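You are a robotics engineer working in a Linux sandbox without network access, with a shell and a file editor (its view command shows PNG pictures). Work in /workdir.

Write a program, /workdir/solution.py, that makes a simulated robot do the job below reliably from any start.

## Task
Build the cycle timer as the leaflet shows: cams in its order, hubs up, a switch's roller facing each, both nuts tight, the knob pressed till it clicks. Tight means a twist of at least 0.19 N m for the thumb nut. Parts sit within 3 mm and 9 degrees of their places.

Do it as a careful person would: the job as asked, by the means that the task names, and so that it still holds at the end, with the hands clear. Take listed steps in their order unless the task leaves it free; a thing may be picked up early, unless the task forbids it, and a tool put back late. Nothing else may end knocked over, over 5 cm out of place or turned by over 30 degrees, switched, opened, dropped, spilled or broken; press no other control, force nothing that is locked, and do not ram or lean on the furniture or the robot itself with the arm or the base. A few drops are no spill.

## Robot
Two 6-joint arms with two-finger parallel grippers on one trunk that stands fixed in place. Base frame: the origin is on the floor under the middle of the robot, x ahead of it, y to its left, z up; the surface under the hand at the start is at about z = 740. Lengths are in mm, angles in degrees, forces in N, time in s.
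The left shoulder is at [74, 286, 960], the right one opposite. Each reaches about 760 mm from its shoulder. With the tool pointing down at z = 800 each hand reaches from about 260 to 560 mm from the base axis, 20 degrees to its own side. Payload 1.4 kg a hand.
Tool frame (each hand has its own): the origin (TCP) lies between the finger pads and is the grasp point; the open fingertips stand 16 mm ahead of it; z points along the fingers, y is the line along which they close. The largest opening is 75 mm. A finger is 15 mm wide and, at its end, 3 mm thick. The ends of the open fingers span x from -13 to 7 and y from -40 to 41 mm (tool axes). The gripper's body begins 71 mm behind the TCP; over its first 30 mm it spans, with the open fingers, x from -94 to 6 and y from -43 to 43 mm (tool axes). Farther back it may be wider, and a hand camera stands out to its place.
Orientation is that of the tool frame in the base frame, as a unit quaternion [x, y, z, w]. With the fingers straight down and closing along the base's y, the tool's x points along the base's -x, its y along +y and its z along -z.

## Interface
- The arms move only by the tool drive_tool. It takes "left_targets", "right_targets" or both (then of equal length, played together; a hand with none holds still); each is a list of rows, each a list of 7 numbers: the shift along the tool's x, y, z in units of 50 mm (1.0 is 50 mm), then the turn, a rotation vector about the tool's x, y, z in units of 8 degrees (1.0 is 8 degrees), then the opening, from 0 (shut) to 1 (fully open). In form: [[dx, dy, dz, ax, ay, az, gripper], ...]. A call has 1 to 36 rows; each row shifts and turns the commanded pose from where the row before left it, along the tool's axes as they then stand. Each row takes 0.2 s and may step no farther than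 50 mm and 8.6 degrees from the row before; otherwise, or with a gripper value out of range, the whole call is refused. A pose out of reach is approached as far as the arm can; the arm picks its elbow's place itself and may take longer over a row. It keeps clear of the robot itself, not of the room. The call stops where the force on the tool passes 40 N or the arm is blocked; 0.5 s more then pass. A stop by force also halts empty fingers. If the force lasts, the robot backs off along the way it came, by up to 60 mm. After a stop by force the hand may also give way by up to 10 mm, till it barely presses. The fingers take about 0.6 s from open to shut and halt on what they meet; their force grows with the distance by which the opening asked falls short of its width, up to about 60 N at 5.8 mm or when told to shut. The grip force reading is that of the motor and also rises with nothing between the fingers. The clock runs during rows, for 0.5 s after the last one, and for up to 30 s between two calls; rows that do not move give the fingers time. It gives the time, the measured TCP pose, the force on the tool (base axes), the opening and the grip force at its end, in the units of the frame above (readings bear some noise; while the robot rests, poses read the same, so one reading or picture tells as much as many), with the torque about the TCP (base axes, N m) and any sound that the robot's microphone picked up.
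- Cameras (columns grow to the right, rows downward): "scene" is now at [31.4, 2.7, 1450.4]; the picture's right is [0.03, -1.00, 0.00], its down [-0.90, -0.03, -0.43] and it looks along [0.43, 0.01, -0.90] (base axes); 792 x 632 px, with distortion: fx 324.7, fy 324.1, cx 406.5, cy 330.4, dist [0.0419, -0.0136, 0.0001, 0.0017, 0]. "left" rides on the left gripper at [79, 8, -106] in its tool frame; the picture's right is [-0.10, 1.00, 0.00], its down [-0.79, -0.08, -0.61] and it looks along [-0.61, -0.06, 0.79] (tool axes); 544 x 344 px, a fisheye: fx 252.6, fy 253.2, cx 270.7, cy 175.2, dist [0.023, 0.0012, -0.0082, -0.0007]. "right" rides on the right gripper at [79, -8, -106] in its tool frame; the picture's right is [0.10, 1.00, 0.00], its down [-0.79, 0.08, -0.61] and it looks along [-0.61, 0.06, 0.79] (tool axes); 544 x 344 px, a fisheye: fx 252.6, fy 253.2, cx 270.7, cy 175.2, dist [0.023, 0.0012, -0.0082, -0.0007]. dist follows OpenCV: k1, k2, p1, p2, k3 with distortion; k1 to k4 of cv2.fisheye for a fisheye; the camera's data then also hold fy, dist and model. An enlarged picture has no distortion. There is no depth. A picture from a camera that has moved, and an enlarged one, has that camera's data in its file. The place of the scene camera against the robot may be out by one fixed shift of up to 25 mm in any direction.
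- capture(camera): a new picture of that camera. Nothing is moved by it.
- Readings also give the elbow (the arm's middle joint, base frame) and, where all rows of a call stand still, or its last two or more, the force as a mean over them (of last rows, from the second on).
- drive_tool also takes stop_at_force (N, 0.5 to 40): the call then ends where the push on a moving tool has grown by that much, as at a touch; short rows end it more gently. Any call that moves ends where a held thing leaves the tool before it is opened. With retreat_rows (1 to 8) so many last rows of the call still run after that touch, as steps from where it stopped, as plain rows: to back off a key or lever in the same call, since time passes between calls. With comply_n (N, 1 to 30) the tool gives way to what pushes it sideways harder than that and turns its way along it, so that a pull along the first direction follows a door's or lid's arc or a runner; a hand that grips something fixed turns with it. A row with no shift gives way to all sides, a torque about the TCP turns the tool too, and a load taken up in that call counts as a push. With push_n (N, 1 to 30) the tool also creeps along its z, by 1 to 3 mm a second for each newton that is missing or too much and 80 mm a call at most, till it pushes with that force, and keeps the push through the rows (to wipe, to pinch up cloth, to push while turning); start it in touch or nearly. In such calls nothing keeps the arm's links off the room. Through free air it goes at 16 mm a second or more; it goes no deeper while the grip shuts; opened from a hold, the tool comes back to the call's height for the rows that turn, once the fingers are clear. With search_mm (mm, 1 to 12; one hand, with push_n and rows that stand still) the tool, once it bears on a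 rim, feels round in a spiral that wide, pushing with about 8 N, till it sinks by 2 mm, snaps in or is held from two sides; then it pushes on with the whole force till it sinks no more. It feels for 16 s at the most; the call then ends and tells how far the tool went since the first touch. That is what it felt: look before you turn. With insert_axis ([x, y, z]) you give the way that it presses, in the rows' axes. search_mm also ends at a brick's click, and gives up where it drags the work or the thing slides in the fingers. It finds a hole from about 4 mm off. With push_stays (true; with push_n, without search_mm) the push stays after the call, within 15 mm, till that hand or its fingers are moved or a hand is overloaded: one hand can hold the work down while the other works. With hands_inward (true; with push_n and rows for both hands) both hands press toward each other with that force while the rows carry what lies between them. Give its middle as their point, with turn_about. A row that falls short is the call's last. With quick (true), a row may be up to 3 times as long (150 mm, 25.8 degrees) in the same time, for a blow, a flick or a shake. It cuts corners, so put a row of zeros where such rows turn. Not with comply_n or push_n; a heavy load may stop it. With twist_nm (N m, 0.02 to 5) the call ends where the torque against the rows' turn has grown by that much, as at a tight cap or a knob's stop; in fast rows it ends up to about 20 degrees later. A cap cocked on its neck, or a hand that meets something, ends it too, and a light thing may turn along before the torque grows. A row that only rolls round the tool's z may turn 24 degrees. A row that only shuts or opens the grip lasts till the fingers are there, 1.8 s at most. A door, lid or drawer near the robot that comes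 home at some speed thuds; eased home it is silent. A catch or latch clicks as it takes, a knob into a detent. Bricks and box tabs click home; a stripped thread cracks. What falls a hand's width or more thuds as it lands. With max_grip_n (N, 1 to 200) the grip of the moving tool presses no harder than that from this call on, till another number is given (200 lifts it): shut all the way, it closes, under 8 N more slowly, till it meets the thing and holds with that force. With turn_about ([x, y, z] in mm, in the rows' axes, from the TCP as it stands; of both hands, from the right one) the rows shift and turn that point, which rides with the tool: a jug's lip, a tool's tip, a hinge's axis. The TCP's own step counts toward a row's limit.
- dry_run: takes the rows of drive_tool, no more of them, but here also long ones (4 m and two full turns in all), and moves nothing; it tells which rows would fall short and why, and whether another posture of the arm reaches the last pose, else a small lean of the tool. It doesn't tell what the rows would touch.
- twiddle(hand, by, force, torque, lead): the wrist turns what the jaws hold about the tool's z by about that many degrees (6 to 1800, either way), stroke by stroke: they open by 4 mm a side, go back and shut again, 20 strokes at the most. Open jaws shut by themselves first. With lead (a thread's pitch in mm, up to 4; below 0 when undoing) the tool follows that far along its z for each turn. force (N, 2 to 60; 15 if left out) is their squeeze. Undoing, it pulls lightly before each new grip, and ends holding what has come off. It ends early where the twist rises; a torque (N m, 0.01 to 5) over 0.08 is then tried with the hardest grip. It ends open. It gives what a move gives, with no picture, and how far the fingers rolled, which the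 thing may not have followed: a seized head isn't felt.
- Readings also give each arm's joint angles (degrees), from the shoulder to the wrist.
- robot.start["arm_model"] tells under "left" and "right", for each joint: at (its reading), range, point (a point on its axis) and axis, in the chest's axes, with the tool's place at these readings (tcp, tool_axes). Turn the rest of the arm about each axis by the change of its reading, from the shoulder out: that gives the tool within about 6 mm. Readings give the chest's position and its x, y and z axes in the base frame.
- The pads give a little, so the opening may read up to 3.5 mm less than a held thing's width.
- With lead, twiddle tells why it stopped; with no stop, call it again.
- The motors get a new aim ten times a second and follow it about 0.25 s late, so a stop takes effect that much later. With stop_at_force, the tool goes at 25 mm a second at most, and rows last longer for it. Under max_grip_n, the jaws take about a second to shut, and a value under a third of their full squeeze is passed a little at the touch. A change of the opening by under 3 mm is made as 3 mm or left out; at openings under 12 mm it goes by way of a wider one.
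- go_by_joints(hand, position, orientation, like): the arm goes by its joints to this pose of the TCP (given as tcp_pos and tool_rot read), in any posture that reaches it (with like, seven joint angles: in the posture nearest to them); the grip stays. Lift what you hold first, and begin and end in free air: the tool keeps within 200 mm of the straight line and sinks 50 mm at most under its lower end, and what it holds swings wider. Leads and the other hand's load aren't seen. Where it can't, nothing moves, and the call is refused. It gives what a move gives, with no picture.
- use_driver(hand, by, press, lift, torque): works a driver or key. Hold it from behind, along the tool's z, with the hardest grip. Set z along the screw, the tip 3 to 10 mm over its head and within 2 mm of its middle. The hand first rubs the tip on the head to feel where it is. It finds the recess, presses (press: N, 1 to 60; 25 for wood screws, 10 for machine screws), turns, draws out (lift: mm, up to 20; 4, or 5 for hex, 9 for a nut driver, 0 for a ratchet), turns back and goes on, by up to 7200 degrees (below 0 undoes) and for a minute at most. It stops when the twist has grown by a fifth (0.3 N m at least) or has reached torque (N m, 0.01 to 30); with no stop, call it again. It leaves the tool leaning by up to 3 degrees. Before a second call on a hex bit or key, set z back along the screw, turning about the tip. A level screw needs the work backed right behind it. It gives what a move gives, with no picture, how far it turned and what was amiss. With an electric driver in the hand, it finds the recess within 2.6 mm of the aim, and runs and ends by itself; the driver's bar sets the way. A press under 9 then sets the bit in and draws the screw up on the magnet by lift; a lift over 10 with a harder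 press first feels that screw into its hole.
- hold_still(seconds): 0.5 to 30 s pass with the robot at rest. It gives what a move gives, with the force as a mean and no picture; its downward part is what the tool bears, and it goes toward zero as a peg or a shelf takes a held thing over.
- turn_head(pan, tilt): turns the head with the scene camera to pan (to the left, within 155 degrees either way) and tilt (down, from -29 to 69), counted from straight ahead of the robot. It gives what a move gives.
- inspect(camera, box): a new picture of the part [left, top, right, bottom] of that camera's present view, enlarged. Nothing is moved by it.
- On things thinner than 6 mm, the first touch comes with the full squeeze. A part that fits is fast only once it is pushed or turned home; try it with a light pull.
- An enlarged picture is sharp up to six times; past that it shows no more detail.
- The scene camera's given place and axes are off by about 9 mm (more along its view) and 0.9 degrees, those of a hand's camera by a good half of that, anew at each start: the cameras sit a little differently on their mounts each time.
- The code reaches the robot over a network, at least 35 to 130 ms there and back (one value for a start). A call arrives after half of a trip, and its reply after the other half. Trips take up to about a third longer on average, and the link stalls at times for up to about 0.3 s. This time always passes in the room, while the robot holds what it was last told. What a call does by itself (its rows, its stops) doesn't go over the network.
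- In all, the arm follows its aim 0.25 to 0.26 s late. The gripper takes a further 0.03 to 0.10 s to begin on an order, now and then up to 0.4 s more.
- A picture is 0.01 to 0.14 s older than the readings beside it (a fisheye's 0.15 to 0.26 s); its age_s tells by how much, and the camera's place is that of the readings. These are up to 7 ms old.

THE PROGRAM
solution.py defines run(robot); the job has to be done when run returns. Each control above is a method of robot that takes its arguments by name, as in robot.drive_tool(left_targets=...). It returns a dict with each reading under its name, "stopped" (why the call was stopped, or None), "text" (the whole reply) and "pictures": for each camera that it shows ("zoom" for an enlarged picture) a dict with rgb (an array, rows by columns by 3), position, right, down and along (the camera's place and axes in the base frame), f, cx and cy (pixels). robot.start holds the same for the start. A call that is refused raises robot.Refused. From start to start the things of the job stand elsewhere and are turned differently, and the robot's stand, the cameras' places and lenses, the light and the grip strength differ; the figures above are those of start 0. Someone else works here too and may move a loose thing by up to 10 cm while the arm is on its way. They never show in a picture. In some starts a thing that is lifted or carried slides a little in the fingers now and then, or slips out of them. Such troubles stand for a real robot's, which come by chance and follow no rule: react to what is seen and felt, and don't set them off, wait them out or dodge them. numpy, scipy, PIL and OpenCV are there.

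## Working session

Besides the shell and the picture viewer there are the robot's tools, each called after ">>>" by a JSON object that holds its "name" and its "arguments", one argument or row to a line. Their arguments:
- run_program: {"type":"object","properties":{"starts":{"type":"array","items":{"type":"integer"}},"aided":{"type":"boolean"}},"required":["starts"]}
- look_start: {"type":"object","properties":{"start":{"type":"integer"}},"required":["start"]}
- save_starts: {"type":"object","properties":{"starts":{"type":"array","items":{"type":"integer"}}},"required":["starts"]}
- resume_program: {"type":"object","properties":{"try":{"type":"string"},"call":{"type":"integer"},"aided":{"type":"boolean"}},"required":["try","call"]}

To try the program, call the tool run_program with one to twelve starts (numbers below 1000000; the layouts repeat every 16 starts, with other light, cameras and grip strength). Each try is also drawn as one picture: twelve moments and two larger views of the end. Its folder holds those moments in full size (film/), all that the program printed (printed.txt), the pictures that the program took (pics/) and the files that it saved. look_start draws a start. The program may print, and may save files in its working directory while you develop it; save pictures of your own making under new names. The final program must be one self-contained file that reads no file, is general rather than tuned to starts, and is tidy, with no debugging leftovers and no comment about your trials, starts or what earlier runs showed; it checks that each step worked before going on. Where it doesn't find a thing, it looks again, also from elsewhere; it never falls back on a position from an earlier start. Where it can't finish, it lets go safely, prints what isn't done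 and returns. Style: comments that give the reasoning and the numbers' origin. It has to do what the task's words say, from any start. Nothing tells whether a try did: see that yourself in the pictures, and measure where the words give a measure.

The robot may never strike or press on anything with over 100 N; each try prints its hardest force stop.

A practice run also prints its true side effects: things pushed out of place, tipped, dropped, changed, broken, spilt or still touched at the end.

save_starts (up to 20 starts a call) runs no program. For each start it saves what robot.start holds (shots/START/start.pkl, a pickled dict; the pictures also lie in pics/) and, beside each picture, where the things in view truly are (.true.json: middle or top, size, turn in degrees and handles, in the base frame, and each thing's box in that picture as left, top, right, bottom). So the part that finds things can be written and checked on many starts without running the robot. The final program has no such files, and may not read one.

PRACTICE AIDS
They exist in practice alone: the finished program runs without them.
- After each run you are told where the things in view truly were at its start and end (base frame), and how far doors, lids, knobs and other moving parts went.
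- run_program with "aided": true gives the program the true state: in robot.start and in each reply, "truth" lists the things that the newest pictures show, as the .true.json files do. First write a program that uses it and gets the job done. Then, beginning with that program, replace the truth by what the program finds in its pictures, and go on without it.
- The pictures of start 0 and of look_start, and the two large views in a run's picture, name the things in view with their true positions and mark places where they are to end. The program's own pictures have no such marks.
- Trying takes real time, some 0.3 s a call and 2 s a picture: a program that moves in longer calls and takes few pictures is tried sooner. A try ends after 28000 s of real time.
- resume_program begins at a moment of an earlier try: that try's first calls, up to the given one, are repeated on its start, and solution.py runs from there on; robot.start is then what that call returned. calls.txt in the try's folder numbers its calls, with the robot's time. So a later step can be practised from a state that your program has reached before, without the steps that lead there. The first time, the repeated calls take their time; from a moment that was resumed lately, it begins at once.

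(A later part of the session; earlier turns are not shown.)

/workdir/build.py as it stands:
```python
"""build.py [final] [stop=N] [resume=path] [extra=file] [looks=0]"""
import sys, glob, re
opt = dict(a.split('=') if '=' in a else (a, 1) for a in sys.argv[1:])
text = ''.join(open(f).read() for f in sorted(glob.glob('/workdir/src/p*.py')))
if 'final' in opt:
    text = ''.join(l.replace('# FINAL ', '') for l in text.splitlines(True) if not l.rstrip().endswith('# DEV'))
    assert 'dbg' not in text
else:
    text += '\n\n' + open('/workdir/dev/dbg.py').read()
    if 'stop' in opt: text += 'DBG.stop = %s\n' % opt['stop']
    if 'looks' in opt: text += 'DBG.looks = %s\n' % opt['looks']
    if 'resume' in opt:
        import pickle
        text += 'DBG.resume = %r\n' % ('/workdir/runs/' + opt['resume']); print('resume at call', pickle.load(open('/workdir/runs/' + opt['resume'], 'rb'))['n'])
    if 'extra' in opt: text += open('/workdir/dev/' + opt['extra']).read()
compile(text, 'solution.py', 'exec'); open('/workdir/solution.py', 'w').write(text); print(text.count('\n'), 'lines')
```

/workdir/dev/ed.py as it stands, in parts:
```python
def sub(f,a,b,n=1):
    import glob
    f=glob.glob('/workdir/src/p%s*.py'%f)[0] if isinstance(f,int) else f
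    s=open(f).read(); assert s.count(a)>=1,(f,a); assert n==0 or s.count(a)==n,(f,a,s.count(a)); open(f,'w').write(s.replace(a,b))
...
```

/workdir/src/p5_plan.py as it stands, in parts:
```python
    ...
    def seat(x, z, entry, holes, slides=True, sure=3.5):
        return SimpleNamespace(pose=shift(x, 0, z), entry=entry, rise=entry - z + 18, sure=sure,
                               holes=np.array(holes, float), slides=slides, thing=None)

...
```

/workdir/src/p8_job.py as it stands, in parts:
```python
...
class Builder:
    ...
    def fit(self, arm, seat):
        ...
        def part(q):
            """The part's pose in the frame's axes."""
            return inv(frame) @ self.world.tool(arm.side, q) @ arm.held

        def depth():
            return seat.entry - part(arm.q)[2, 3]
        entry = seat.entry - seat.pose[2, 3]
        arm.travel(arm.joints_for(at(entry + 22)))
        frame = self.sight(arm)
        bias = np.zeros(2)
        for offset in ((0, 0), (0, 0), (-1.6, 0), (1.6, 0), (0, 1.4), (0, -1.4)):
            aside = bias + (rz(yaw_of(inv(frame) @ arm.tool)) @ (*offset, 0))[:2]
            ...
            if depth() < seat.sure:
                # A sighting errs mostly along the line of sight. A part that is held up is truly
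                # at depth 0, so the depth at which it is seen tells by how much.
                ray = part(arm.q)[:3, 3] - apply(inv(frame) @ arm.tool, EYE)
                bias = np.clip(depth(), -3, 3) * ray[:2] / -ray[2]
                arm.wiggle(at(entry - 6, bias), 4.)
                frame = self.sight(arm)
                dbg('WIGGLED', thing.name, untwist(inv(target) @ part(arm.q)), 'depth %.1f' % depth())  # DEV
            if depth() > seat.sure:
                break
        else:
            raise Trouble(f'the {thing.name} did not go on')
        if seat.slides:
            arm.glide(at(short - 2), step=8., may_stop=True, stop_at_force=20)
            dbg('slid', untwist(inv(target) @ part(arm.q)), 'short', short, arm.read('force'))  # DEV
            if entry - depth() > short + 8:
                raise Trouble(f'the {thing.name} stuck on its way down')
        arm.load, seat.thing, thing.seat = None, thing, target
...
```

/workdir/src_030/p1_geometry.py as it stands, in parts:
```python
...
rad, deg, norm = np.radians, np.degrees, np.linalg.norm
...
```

```bash
cd /workdir && grep -n -A6 "WIGGLED thumb nut.*depth 7.1" runs/024_start56/dbg.txt | cut -c1-170; grep -n -A6 "thumb nut.*depth 6.2" runs/024_start54/dbg.txt | cut -c1-170; grep -n -A6 "spacer.*depth 9.1" runs/029_start69/dbg.txt | cut -c1-170
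```

```text
631: 481  648.7 WIGGLED thumb nut [-2.61  1.94  4.52  0.14 -0.36 -0.09] depth 6.2
632- 484  651.9 fit measure frame score 0.54 n 605 misfit 0.00 spread [1.35 1.34 0.95 0.25 0.25 0.25]
633- 484  651.9 learn frame left score 0.54 surprise 3.1 [ 1.78 -2.69  0.03  0.34 -0.39  0.02]
634- 484  651.9 fit seat thumb nut score 0.82 n 191 [-0.    0.27  6.47 -1.13 -0.12 -0.03] [0.28 0.18 0.17 0.82 0.81 0.8  0.78 0.72]
635- 484  651.9 turning left 525.00 300.00 [  0. 168.   0.]
636- 485  653.1 route (0, 0, 4, 3) 0.00
637- 487  656.1 fit measure frame score 0.76 n 443 misfit 0.00 spread [1.2  1.4  1.11 0.25 0.25 0.25]
137:  84  118.4 CONTACT spacer [ 3.95 -1.4  54.93 -0.56  0.23  0.04] depth 9.1 cam [-92.43  12.29] (-1.6, 0)
138-  85  121.9 slid [ 3.36 -0.03  0.04  0.15 -0.71 -0.17] short 1.00 [-0.9, -1.9, 1.1]
139-  88  125.2 fit measure frame score 0.78 n 568 misfit 0.00 spread [1.23 1.28 0.9  0.26 0.27 0.26]
140-  88  125.2 learn frame left score 0.78 surprise 1.7 [-1.63  0.89  0.54 -0.01  0.07  0.07]
141-  88  125.2 fit seat spacer score 0.83 n 98 [-0.08 -0.2  -0.21  0.19 -0.15 -0.41] [0.83 0.83 0.83 0.39 0.24 0.23 0.23 0.18 0.12 0.1 ]
142-  88  125.2 ==== STEP 1 ratchet wheel  real 364 cpu 31
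143-  88  125.2 plan ratchet wheel left cost 6.3 180 (0, 0) [323.69 208.86] None
```

```bash
cd /workdir && cat src/p6_arm.py
```

```text
# ---------------------------------------------------------------------------- the arms

class Link:
    """The robot, with its newest readings."""

    def __init__(self, robot):
        self.robot, self.readings = robot, robot.start
        self.sounds = ''
        self.readings = dbg_start(robot)  # DEV

    def call(self, control, **arguments):
        try:
            reply = getattr(self.robot, control)(**arguments)
        except self.robot.Refused as refusal:
            raise Refusal(f'{control} was refused: {refusal}') from refusal
        dbg_call(control, arguments, reply)  # DEV
        if 'left_tcp_pos' in reply:
            self.readings = reply
        self.sounds += str(reply.get('heard') or '')
        return reply


def route(world, side, start, goal, points):
    """Waypoints for the joints. The way keeps a wide berth, which narrows only toward ends
    that are themselves near something."""
    obstacles = world.obstacles()

    def room(q):
        """The hand's and the forearm's to what is mapped, and the hand's to whatever may stand
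        on the rest of the table."""
        T = world.tool(side, q)
        return np.array([min(obstacles.clearance(T, points), apply(T, points)[:, 2].min() - world.table),
                         world.arm_room(side, q),
                         max(T[2, 3] - world.table - 140, 75 - world.beyond(T[:2, 3]))])

    def apart(a, b):
        """How far the hand has to move and to turn from a to b."""
        move = untwist(inv(forward(side, a)) @ forward(side, b))
        return norm(move[:3]), norm(move[3:])

    def rows(a, b):
        return max(apart(a, b)[0] / 45, abs(a - b).max() / 8)

    def ways_out(q):
        """Up, or up and along; at full stretch only the shoulder can still raise the hand."""
        T = world.tool(side, q)
        inward = (arm_base(side) - T[:3, 3])[:2]
        steps = ((40, 0), (90, 0), (140, 0), (200, 0), (50, 50), (120, 70), (190, 140), (40, -50), (150, -70))
        raised = world.joints(side, np.array([shift(*back * inward / norm(inward), up) @ T
                                              for up, back in steps]))
        if joint_margin(raised[2]) <= 1:
            raised = np.vstack([raised, q - np.outer([4, 9, 15], np.eye(6)[1])])
        return [q, *raised[joint_margin(raised) >= min(1, joint_margin(q))]]

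    @lru_cache(maxsize=None)
    def leg(a, b):
        """Along a leg, the room that there is and how far the two ends of the way are."""
        path = np.linspace(stops[a], stops[b], 2 + int(3 * rows(stops[a], stops[b])))
        return np.array([room(q) for q in path]), np.array([[[sum(apart(q, end))] for q in path] for end in ends])

    def is_free(a, b, give, slope, widest):
        has, far = leg(a, b)
        return (has >= np.minimum((had - give + slope * far).min(0), widest)).all()
    ends = start, goal
    had = np.array([[room(end)] for end in ends])
    outs, ins = map(ways_out, ends)
    stops = outs + ins
    ways = [(0, i, len(outs) + j, len(outs)) for i in range(len(outs)) for j in range(len(ins))]
    ways.sort(key=lambda way: sum(rows(stops[a], stops[b]) for a, b in zip(way, way[1:])))
    for berth in ((2, .25, 25), (3, .16, 20), (4, .08, 14), (8, .05, 10)):
        for way in ways:
            if all(is_free(way[k], way[k + 1], *berth) for k in (0, 2, 1)):
                dbg('route', way, berth)  # DEV
                return [stops[k] for k in dict.fromkeys(way)]
    raise Trouble(f'the {side} arm has no free way')


class Arm:
    """Moves one arm by its joints, whose friction decides where it ends up."""
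    # How far each joint trails its aim, in degrees.
    LAG = np.array([.35, .9, .5, .45, .45, .4])
    # A dying shake leaves each joint near the middle of its friction band, and the tool
    # within a millimetre. Shoulder and elbow swing against each other to keep the height.
    SHAKE = np.outer([1.5, -1.2, 1, -.8, .65, -.5, .35, -.2, 0, 0], [.8, 1.2, -1, 1, -.9, .9])
    STIFFNESS = rad([80, 80, 80, 10, 10, 10])       # N m to the degree
    GRIP = 50.      # firm, as all the parts are solid, but the jaws still shut gently

    def __init__(self, link, world, side):
        self.link, self.world, self.side = link, world, side
        self.lens = link.readings['pictures'][side]
        self.given_mount = inv(self.reading) @ View(self.lens, side).given_pose
        world.mounts[side] = self.given_mount
        self.aim = self.q
        self.droop = np.array([0, 0, .2, 0, 0, 0])      # where the joints settle, less their aims
        self.opening = 75.
        self.load, self.held = None, None       # the thing in the fingers, and its pose there
        self.parked = self.calibrated = False
        self.looks = 0

    def read(self, name):
        return self.link.readings[f'{self.side}_{name}']

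    @property
    def reading(self):
        return pose(Rotation.from_quat(self.read('tool_rot')).as_matrix(), self.read('tcp_pos'))

    def joints_at(self, reading):
        """The pose is read more finely than the joints, but fails at a stretched elbow."""
        q = inverse(self.side, reading)
        return q if np.isfinite(q).all() else np.array(self.read('joint angles')[:6], float)

    @property
    def q(self):
        return self.joints_at(self.reading)

    @property
    def tool(self):
        return self.world.tool(self.side, self.q)

    def joints_for(self, T):
        q = self.world.joints(self.side, T)
        if np.min(joint_margin(q)) < -1.5:
            raise Trouble(f'a pose is out of the {self.side} arm\'s reach')
        return q

    def points(self):
        """The hand and its load."""
        hand = hand_points(int(self.read('width') if self.load else self.opening))
        return np.vstack([hand, apply(self.held, part_points(self.load.kind))]) if self.load else hand

    def rows_to(self, q):
        """Rows that take the aim straight to q in joint space, each within the row's limits."""
        for count in range(1, 200):
            path = [forward(self.side, at) for at in np.linspace(self.aim, q, count + 1)]
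            steps = np.array([untwist(inv(a) @ b) for a, b in zip(path, path[1:])])
            if norm(steps[:, :3], axis=1).max() < 48 and norm(steps[:, 3:], axis=1).max() < 8.3:
                break
        self.aim = np.array(q, float)
        return [[*step, self.opening / 75] for step in (steps / (50, 50, 50, 8, 8, 8)).tolist()]

    def drive(self, aims, may_stop=False, **options):
        """Plays the joints' aims; tells whether all of them were played."""
        rows = [row for q in aims for row in self.rows_to(q)]
        for first in range(0, len(rows), 36):
            reply = self.link.call('drive_tool', **{f'{self.side}_targets': rows[first:first + 36]}, **options)
            if reply['stopped']:
                self.aim = self.q
                if may_stop and not self.has_lost_load():
                    return False
                raise Trouble(f'the {self.side} arm was stopped: {reply["stopped"]}')
            if 'short by' in reply['text'] and first + 36 >= len(rows):
                self.confirm_aim()
        dbg_joints(self)  # DEV
        return True

    def has_lost_load(self):
        return self.load is not None and self.read('width') < 10       # the thinnest part is 18

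    def confirm_aim(self):
        """Rows only add to the robot's aim, which is not told, and which shifts at a stop or
        under a grip on something fast. A move by joints sets it outright. If that is refused,
        the aim as reckoned has to do; it is off by a few millimetres at most."""
        q = self.q
        T = forward(self.side, q)
        with suppress(Refusal):
            reply = self.link.call('go_by_joints', hand=self.side, position=T[:3, 3].tolist(),
                                   orientation=Rotation.from_matrix(T[:3, :3]).as_quat().tolist())
            self.aim = q
            if reply['stopped']:
                raise Trouble(f'the {self.side} arm was stopped: {reply["stopped"]}')

    def lead(self, q, motion):
        """The aim that brings the joints to q when they move that way."""
        return q - self.droop + self.LAG * np.tanh(motion / .25)

    def travel(self, q):
        self.confirm_aim()
        stops = route(self.world, self.side, self.q, q, self.points())
        self.parked = False
        self.drive(stops[1:-1] + [self.lead(q, q - stops[-2])] * 2)

    def glide(self, goal, step=15., **options):
        """Straight to the true pose goal. The first row is short, for the joints to break away."""
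        start = self.tool
        move = untwist(inv(start) @ goal)
        count = int(max(norm(move[:3]) / step, norm(move[3:]) / 5)) + 1
        shares = np.r_[0, .25, 1:count + 1] / count
        path = self.joints_for(np.array([start @ twist(share * move) for share in shares]))
        aims = self.lead(path[1:], np.diff(path, axis=0) / np.diff(shares)[:, None])
        return self.drive([*aims, aims[-1]], **options)

    def settle(self, q):
        self.drive(q - self.droop + self.SHAKE)
        dbg('settle', self.q - q, 'droop', self.droop, 'at', q.round())  # DEV
        self.droop += .35 * np.clip(self.q - q, -.5, .5)

    def shoulder_turn(self, q, drop):
        """The turn of the shoulder alone that lowers the tool by so much."""
        reach = norm((forward(self.side, q)[:3, 3] - arm_base(self.side))[:2]) - 20
        return np.array([0, deg(drop / reach), 0, 0, 0, 0])

    def poise(self, goal, above):
        """Settles where a stroke of the shoulder leads to the goal."""
        q = self.joints_for(goal)
        self.settle(q - self.shoulder_turn(q, above))

    def stroke(self, drop, lean=0.):
        """Goes down from a settled pose. Friction holds the other joints exactly where they
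        are, which no move of them all could match. The shoulder goes on by lean degrees, or
        less within a reach of 350 mm, where a degree (6 mm there) presses harder."""
        turn = self.shoulder_turn(self.q, drop) + lean * np.minimum(self.shoulder_turn(self.q, 6.), 1)
        aims = np.tile(self.aim, (5, 1))
        aims[:, 1] = self.lead(self.q + np.outer([.25, .5, .75, 1, 1], turn), 10 * turn)[:, 1]
        before = self.q  # DEV
        self.drive(aims, may_stop=True)
        dbg('stroke', turn[1], self.q - before, 'aim', self.aim[1] - self.q[1], self.read('force'))  # DEV

    def orbit(self, axis, grip, start, end, **options):
        """Turns the hand about the z of axis; grip is its pose in those axes at yaw 0."""
        yaws = np.linspace(start, end, int(abs(end - start) / 7.5) + 2)
        path = self.joints_for(np.array([axis @ pose(rz(yaw)) @ grip for yaw in yaws]))
        aims = self.lead(path, np.gradient(path, axis=0))
        return self.drive([*aims, aims[-1]], **options)

    def loaded(self, q, force):
        """The aim past q at which fingertips that are held up there press straight down: each
        joint takes its share. Merely aiming lower would also push them sideways."""
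        heights = [apply(forward(self.side, q + d), PAD[1])[2] for d in np.vstack([np.zeros(6), .01 * np.eye(6)])]
        torques = force * deg(heights[0] - np.array(heights[1:])) / .01 / 1000
        return self.lead(q, torques) + torques / self.STIFFNESS

    def bear_down(self, q, force):
        aim = self.loaded(q, force)
        return self.drive([(self.aim + aim) / 2, aim, aim], may_stop=True)

    def drag(self, way, force):
        """Moves the fingertips level by way while they press down."""
        shares = np.linspace(0, 1, int(norm(way) / 6) + 2)
        path = self.joints_for(np.array([shift(*share * way) @ self.tool for share in shares]))
        aims = np.array([self.loaded(q, force) for q in path]) + self.LAG * np.tanh(np.gradient(path, axis=0) / .25)
        return self.drive([aims[0], *aims, aims[-1]], may_stop=True)

    def wiggle(self, goal, radius, turn=0.):
        """Circles about a goal that is blocked, in a widening spiral, to let a hole find its
        pin. The shoulder keeps leaning on it."""
        phases = np.arange(0, 1081, 45)
        sizes = np.linspace(.3, 1, len(phases))
        path = self.joints_for(np.array([goal] + [
            shift(*goal[:3, 3] + size * radius * rz(phase)[0]) @ pose(rz(size * turn * np.sin(rad(.7 * phase)))
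                                                                      @ goal[:3, :3])
            for phase, size in zip(phases, sizes)] + [goal]))
        motion = 8 * np.diff(path, axis=0)
        motion[:, 1] = 1
        return self.drive(self.lead(path[1:], motion), may_stop=True)

    def set_opening(self, opening, force=GRIP):
        """Fingertips that bear on the table can jar on it as they start. The stop that this
        brings takes the load off them, so that they then go through."""
        self.opening = opening
        if not self.drive([self.aim] * 2, may_stop=True, max_grip_n=force):
            self.drive([self.aim] * 2, max_grip_n=force)

    def look(self, points):
        """An enlarged picture of the points. Boxes under 90 pixels would show no more."""
        uv = to_pixels(self.lens, apply(inv(self.tool @ self.world.mounts[self.side]), points))
        size = np.array(self.lens['rgb'].shape[1::-1])
        low, high = np.clip(uv.min(0) - 6, 0, size), np.clip(uv.max(0) + 6, 0, size)
        half = np.minimum(max(45, (high - low).max() / 2), size / 2)
        centre = np.clip((low + high) / 2, half, size - half)
        reply = self.link.call('inspect', camera=self.side,
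                               box=np.r_[centre - half, centre + half].astype(int).tolist())
        view = View(reply['pictures']['zoom'], self.side, width=self.read('width'))
        view.q = self.joints_at(view.given_pose @ inv(self.given_mount))
        return view

    def park(self):
        """Folded away to its own side, out of the other arm's way and the head camera's."""
        if not self.parked:
            q = np.array([95. * SIDE[self.side], -10, 100, 80, 0, 0])
            if self.world.frame.mapped:
                self.travel(q)
            else:       # at the start the hands are above everything
                self.drive([q, q])
            self.parked = True

    def find_mount(self):
        """The camera sits some millimetres off its given place; the fingers show where."""
        shape = fingers_shape(round(self.read('width'), 1))
        view = self.look(apply(self.tool, shape.points[shape.points[:, 2] > -25]))
        fits = [fit_shape(shape, inv(self.given_mount) @ shift(*offset), view, (), (8, 8, 8, .3, .3, .3), 5.)
                for offset in product((0, -8, 8), repeat=3)]
        fit = max(fits, key=lambda fit: fit.score)
        dbg_fit('fingers', view, shape, fit, (), untwist(inv(self.given_mount) @ inv(fit.T)))  # DEV
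        if fit.score > .5:
            self.world.mounts[self.side] = inv(fit.T)
        return fit.score > .5
```

```bash
cd /workdir && grep -n -A4 "thumb nut.*depth 7.1" runs/024_start56/dbg.txt | cut -c1-170; cd dev && python3 - <<'E'
from ed import *
sub(8,"""            return seat.entry - part(arm.q)[2, 3]
        entry =""","""            return seat.entry - part(arm.q)[2, 3]

        def is_on():
            \"\"\"Deep enough, and not because it slid down beside them: a sighting errs by under 5 mm.\"\"\"
            return depth() > seat.sure and norm((part(arm.q) - target)[:2, 3]) < 6
        entry =""")
sub(8,"""            if depth() > seat.sure:
                break""","""            if is_on():
                break""")
E
cd ..; diff src/p7_eyes.py src_030/p7_eyes.py; diff src/p5_plan.py src_030/p5_plan.py; diff src/p4_map.py src_030/p4_map.py; diff src/p3_parts.py src_030/p3_parts.py
```

```text
621: 496  713.7 CONTACT thumb nut [-2.99  2.96  3.62  1.21  0.11 -0.1 ] depth 7.1 cam [ -0.53 -89.04] (0, 0)
622- 499  716.9 fit measure frame score 0.67 n 602 misfit 0.00 spread [1.35 1.34 0.96 0.25 0.25 0.25]
623- 499  716.9 learn frame left score 0.67 surprise 2.5 [ 2.83 -1.06 -0.71  0.28 -0.25 -0.05]
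624- 499  716.9 fit seat thumb nut score 0.83 n 210 [-0.64  0.09  8.06 -0.57 -1.28  0.01] [0.2  0.17 0.16 0.15 0.83 0.83 0.83 0.82]
625- 499  716.9 turning left 540.00 315.00 [  0. 168.   0.]
48,54d47
<     def glances(self):
<         """Yields with the head as it is, and then with it turned three other ways."""
<         yield
<         for pan, tilt in ((12, 52), (-12, 52), (0, 64)):
<             self.link.call('turn_head', pan=pan, tilt=tilt)
<             yield
< 
58c51,53
<         for _ in self.glances():
---
>         for glance in (None, (12, 52), (-12, 52), (0, 64)):
>             if glance:
>                 self.link.call('turn_head', pan=glance[0], tilt=glance[1])
126,129c121,122
<                 if kind.rest and thing is not world.frame and not world.trestle:
<                     foot = world.place(thing) @ shift(z=-kind.rest)
<                     world.trestle = [box(foot @ shift(x), (4, 24), kind.rest) for x in (-42, 42)]
<                     world.trestle.append(box(foot, (42, 4), 6))
---
>                 if kind.rest and thing is not world.frame and not world.sticks:
>                     world.sticks = [world.place(thing) @ shift(x, 0, -kind.rest) for x in (-36, 36)]
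226c219
<             misfit = colour_misfit(kind, fit.T, view)
---
>             misfit = colour_misfit(kind, fit.T, view) if thing is not world.frame else 0.
34c34
<     # (roll, height of the fingertips over the part's underside); on its trestle the plate
---
>     # (roll, height of the fingertips over the part's underside); on its sticks the plate
46c46
<         for pitch, (roll, tips), along in product(pitches, stances, (0, 20, -20, 64, -64) if plate else (0,)):
---
>         for pitch, (roll, tips), along in product(pitches, stances, (0, 55, -55) if plate else (0,)):
53c53
<                     + .07 * abs(along))
---
>                     + .08 * abs(along))
54c54
<         self.trestle = []       # the boxes of the H of sticks on which the plate lies
---
>         self.sticks = []        # the poses of the plate's two sticks
181c181
<         boxes = [*self.furniture(), *self.trestle,
---
>         boxes = [*self.furniture(),
190a191
>         boxes += [box(stick, (4, 26), 12) for stick in self.sticks]
253c253
<              rest=12.),     # it lies on a trestle
---
>              rest=12.),     # it lies on two sticks
271,272d270
<     if kind.name == 'frame':        # bare metal, which takes its colour from the room
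<         return 0.
408c406
<     """The platform's fit in a wide picture from a camera whose errors may add up to 50 mm there."""
---
>     """The platform's fit in a wide picture from a camera that may be 30 mm off."""
411d408
<     steps = range(-54, 55, 18)
413c410
<                for offset in product(steps, steps, (0, -18, 18))), key=lambda fit: fit.score)
---
>                for offset in product((0, -18, 18), repeat=3)), key=lambda fit: fit.score)
```

```bash
cd /workdir && python3 build.py looks=0 && df -h /workdir | tail -1 && du -sh runs
```

```text
2805 lines
/dev/vda        252G   11G   71G  14% /
9.1G	runs
```

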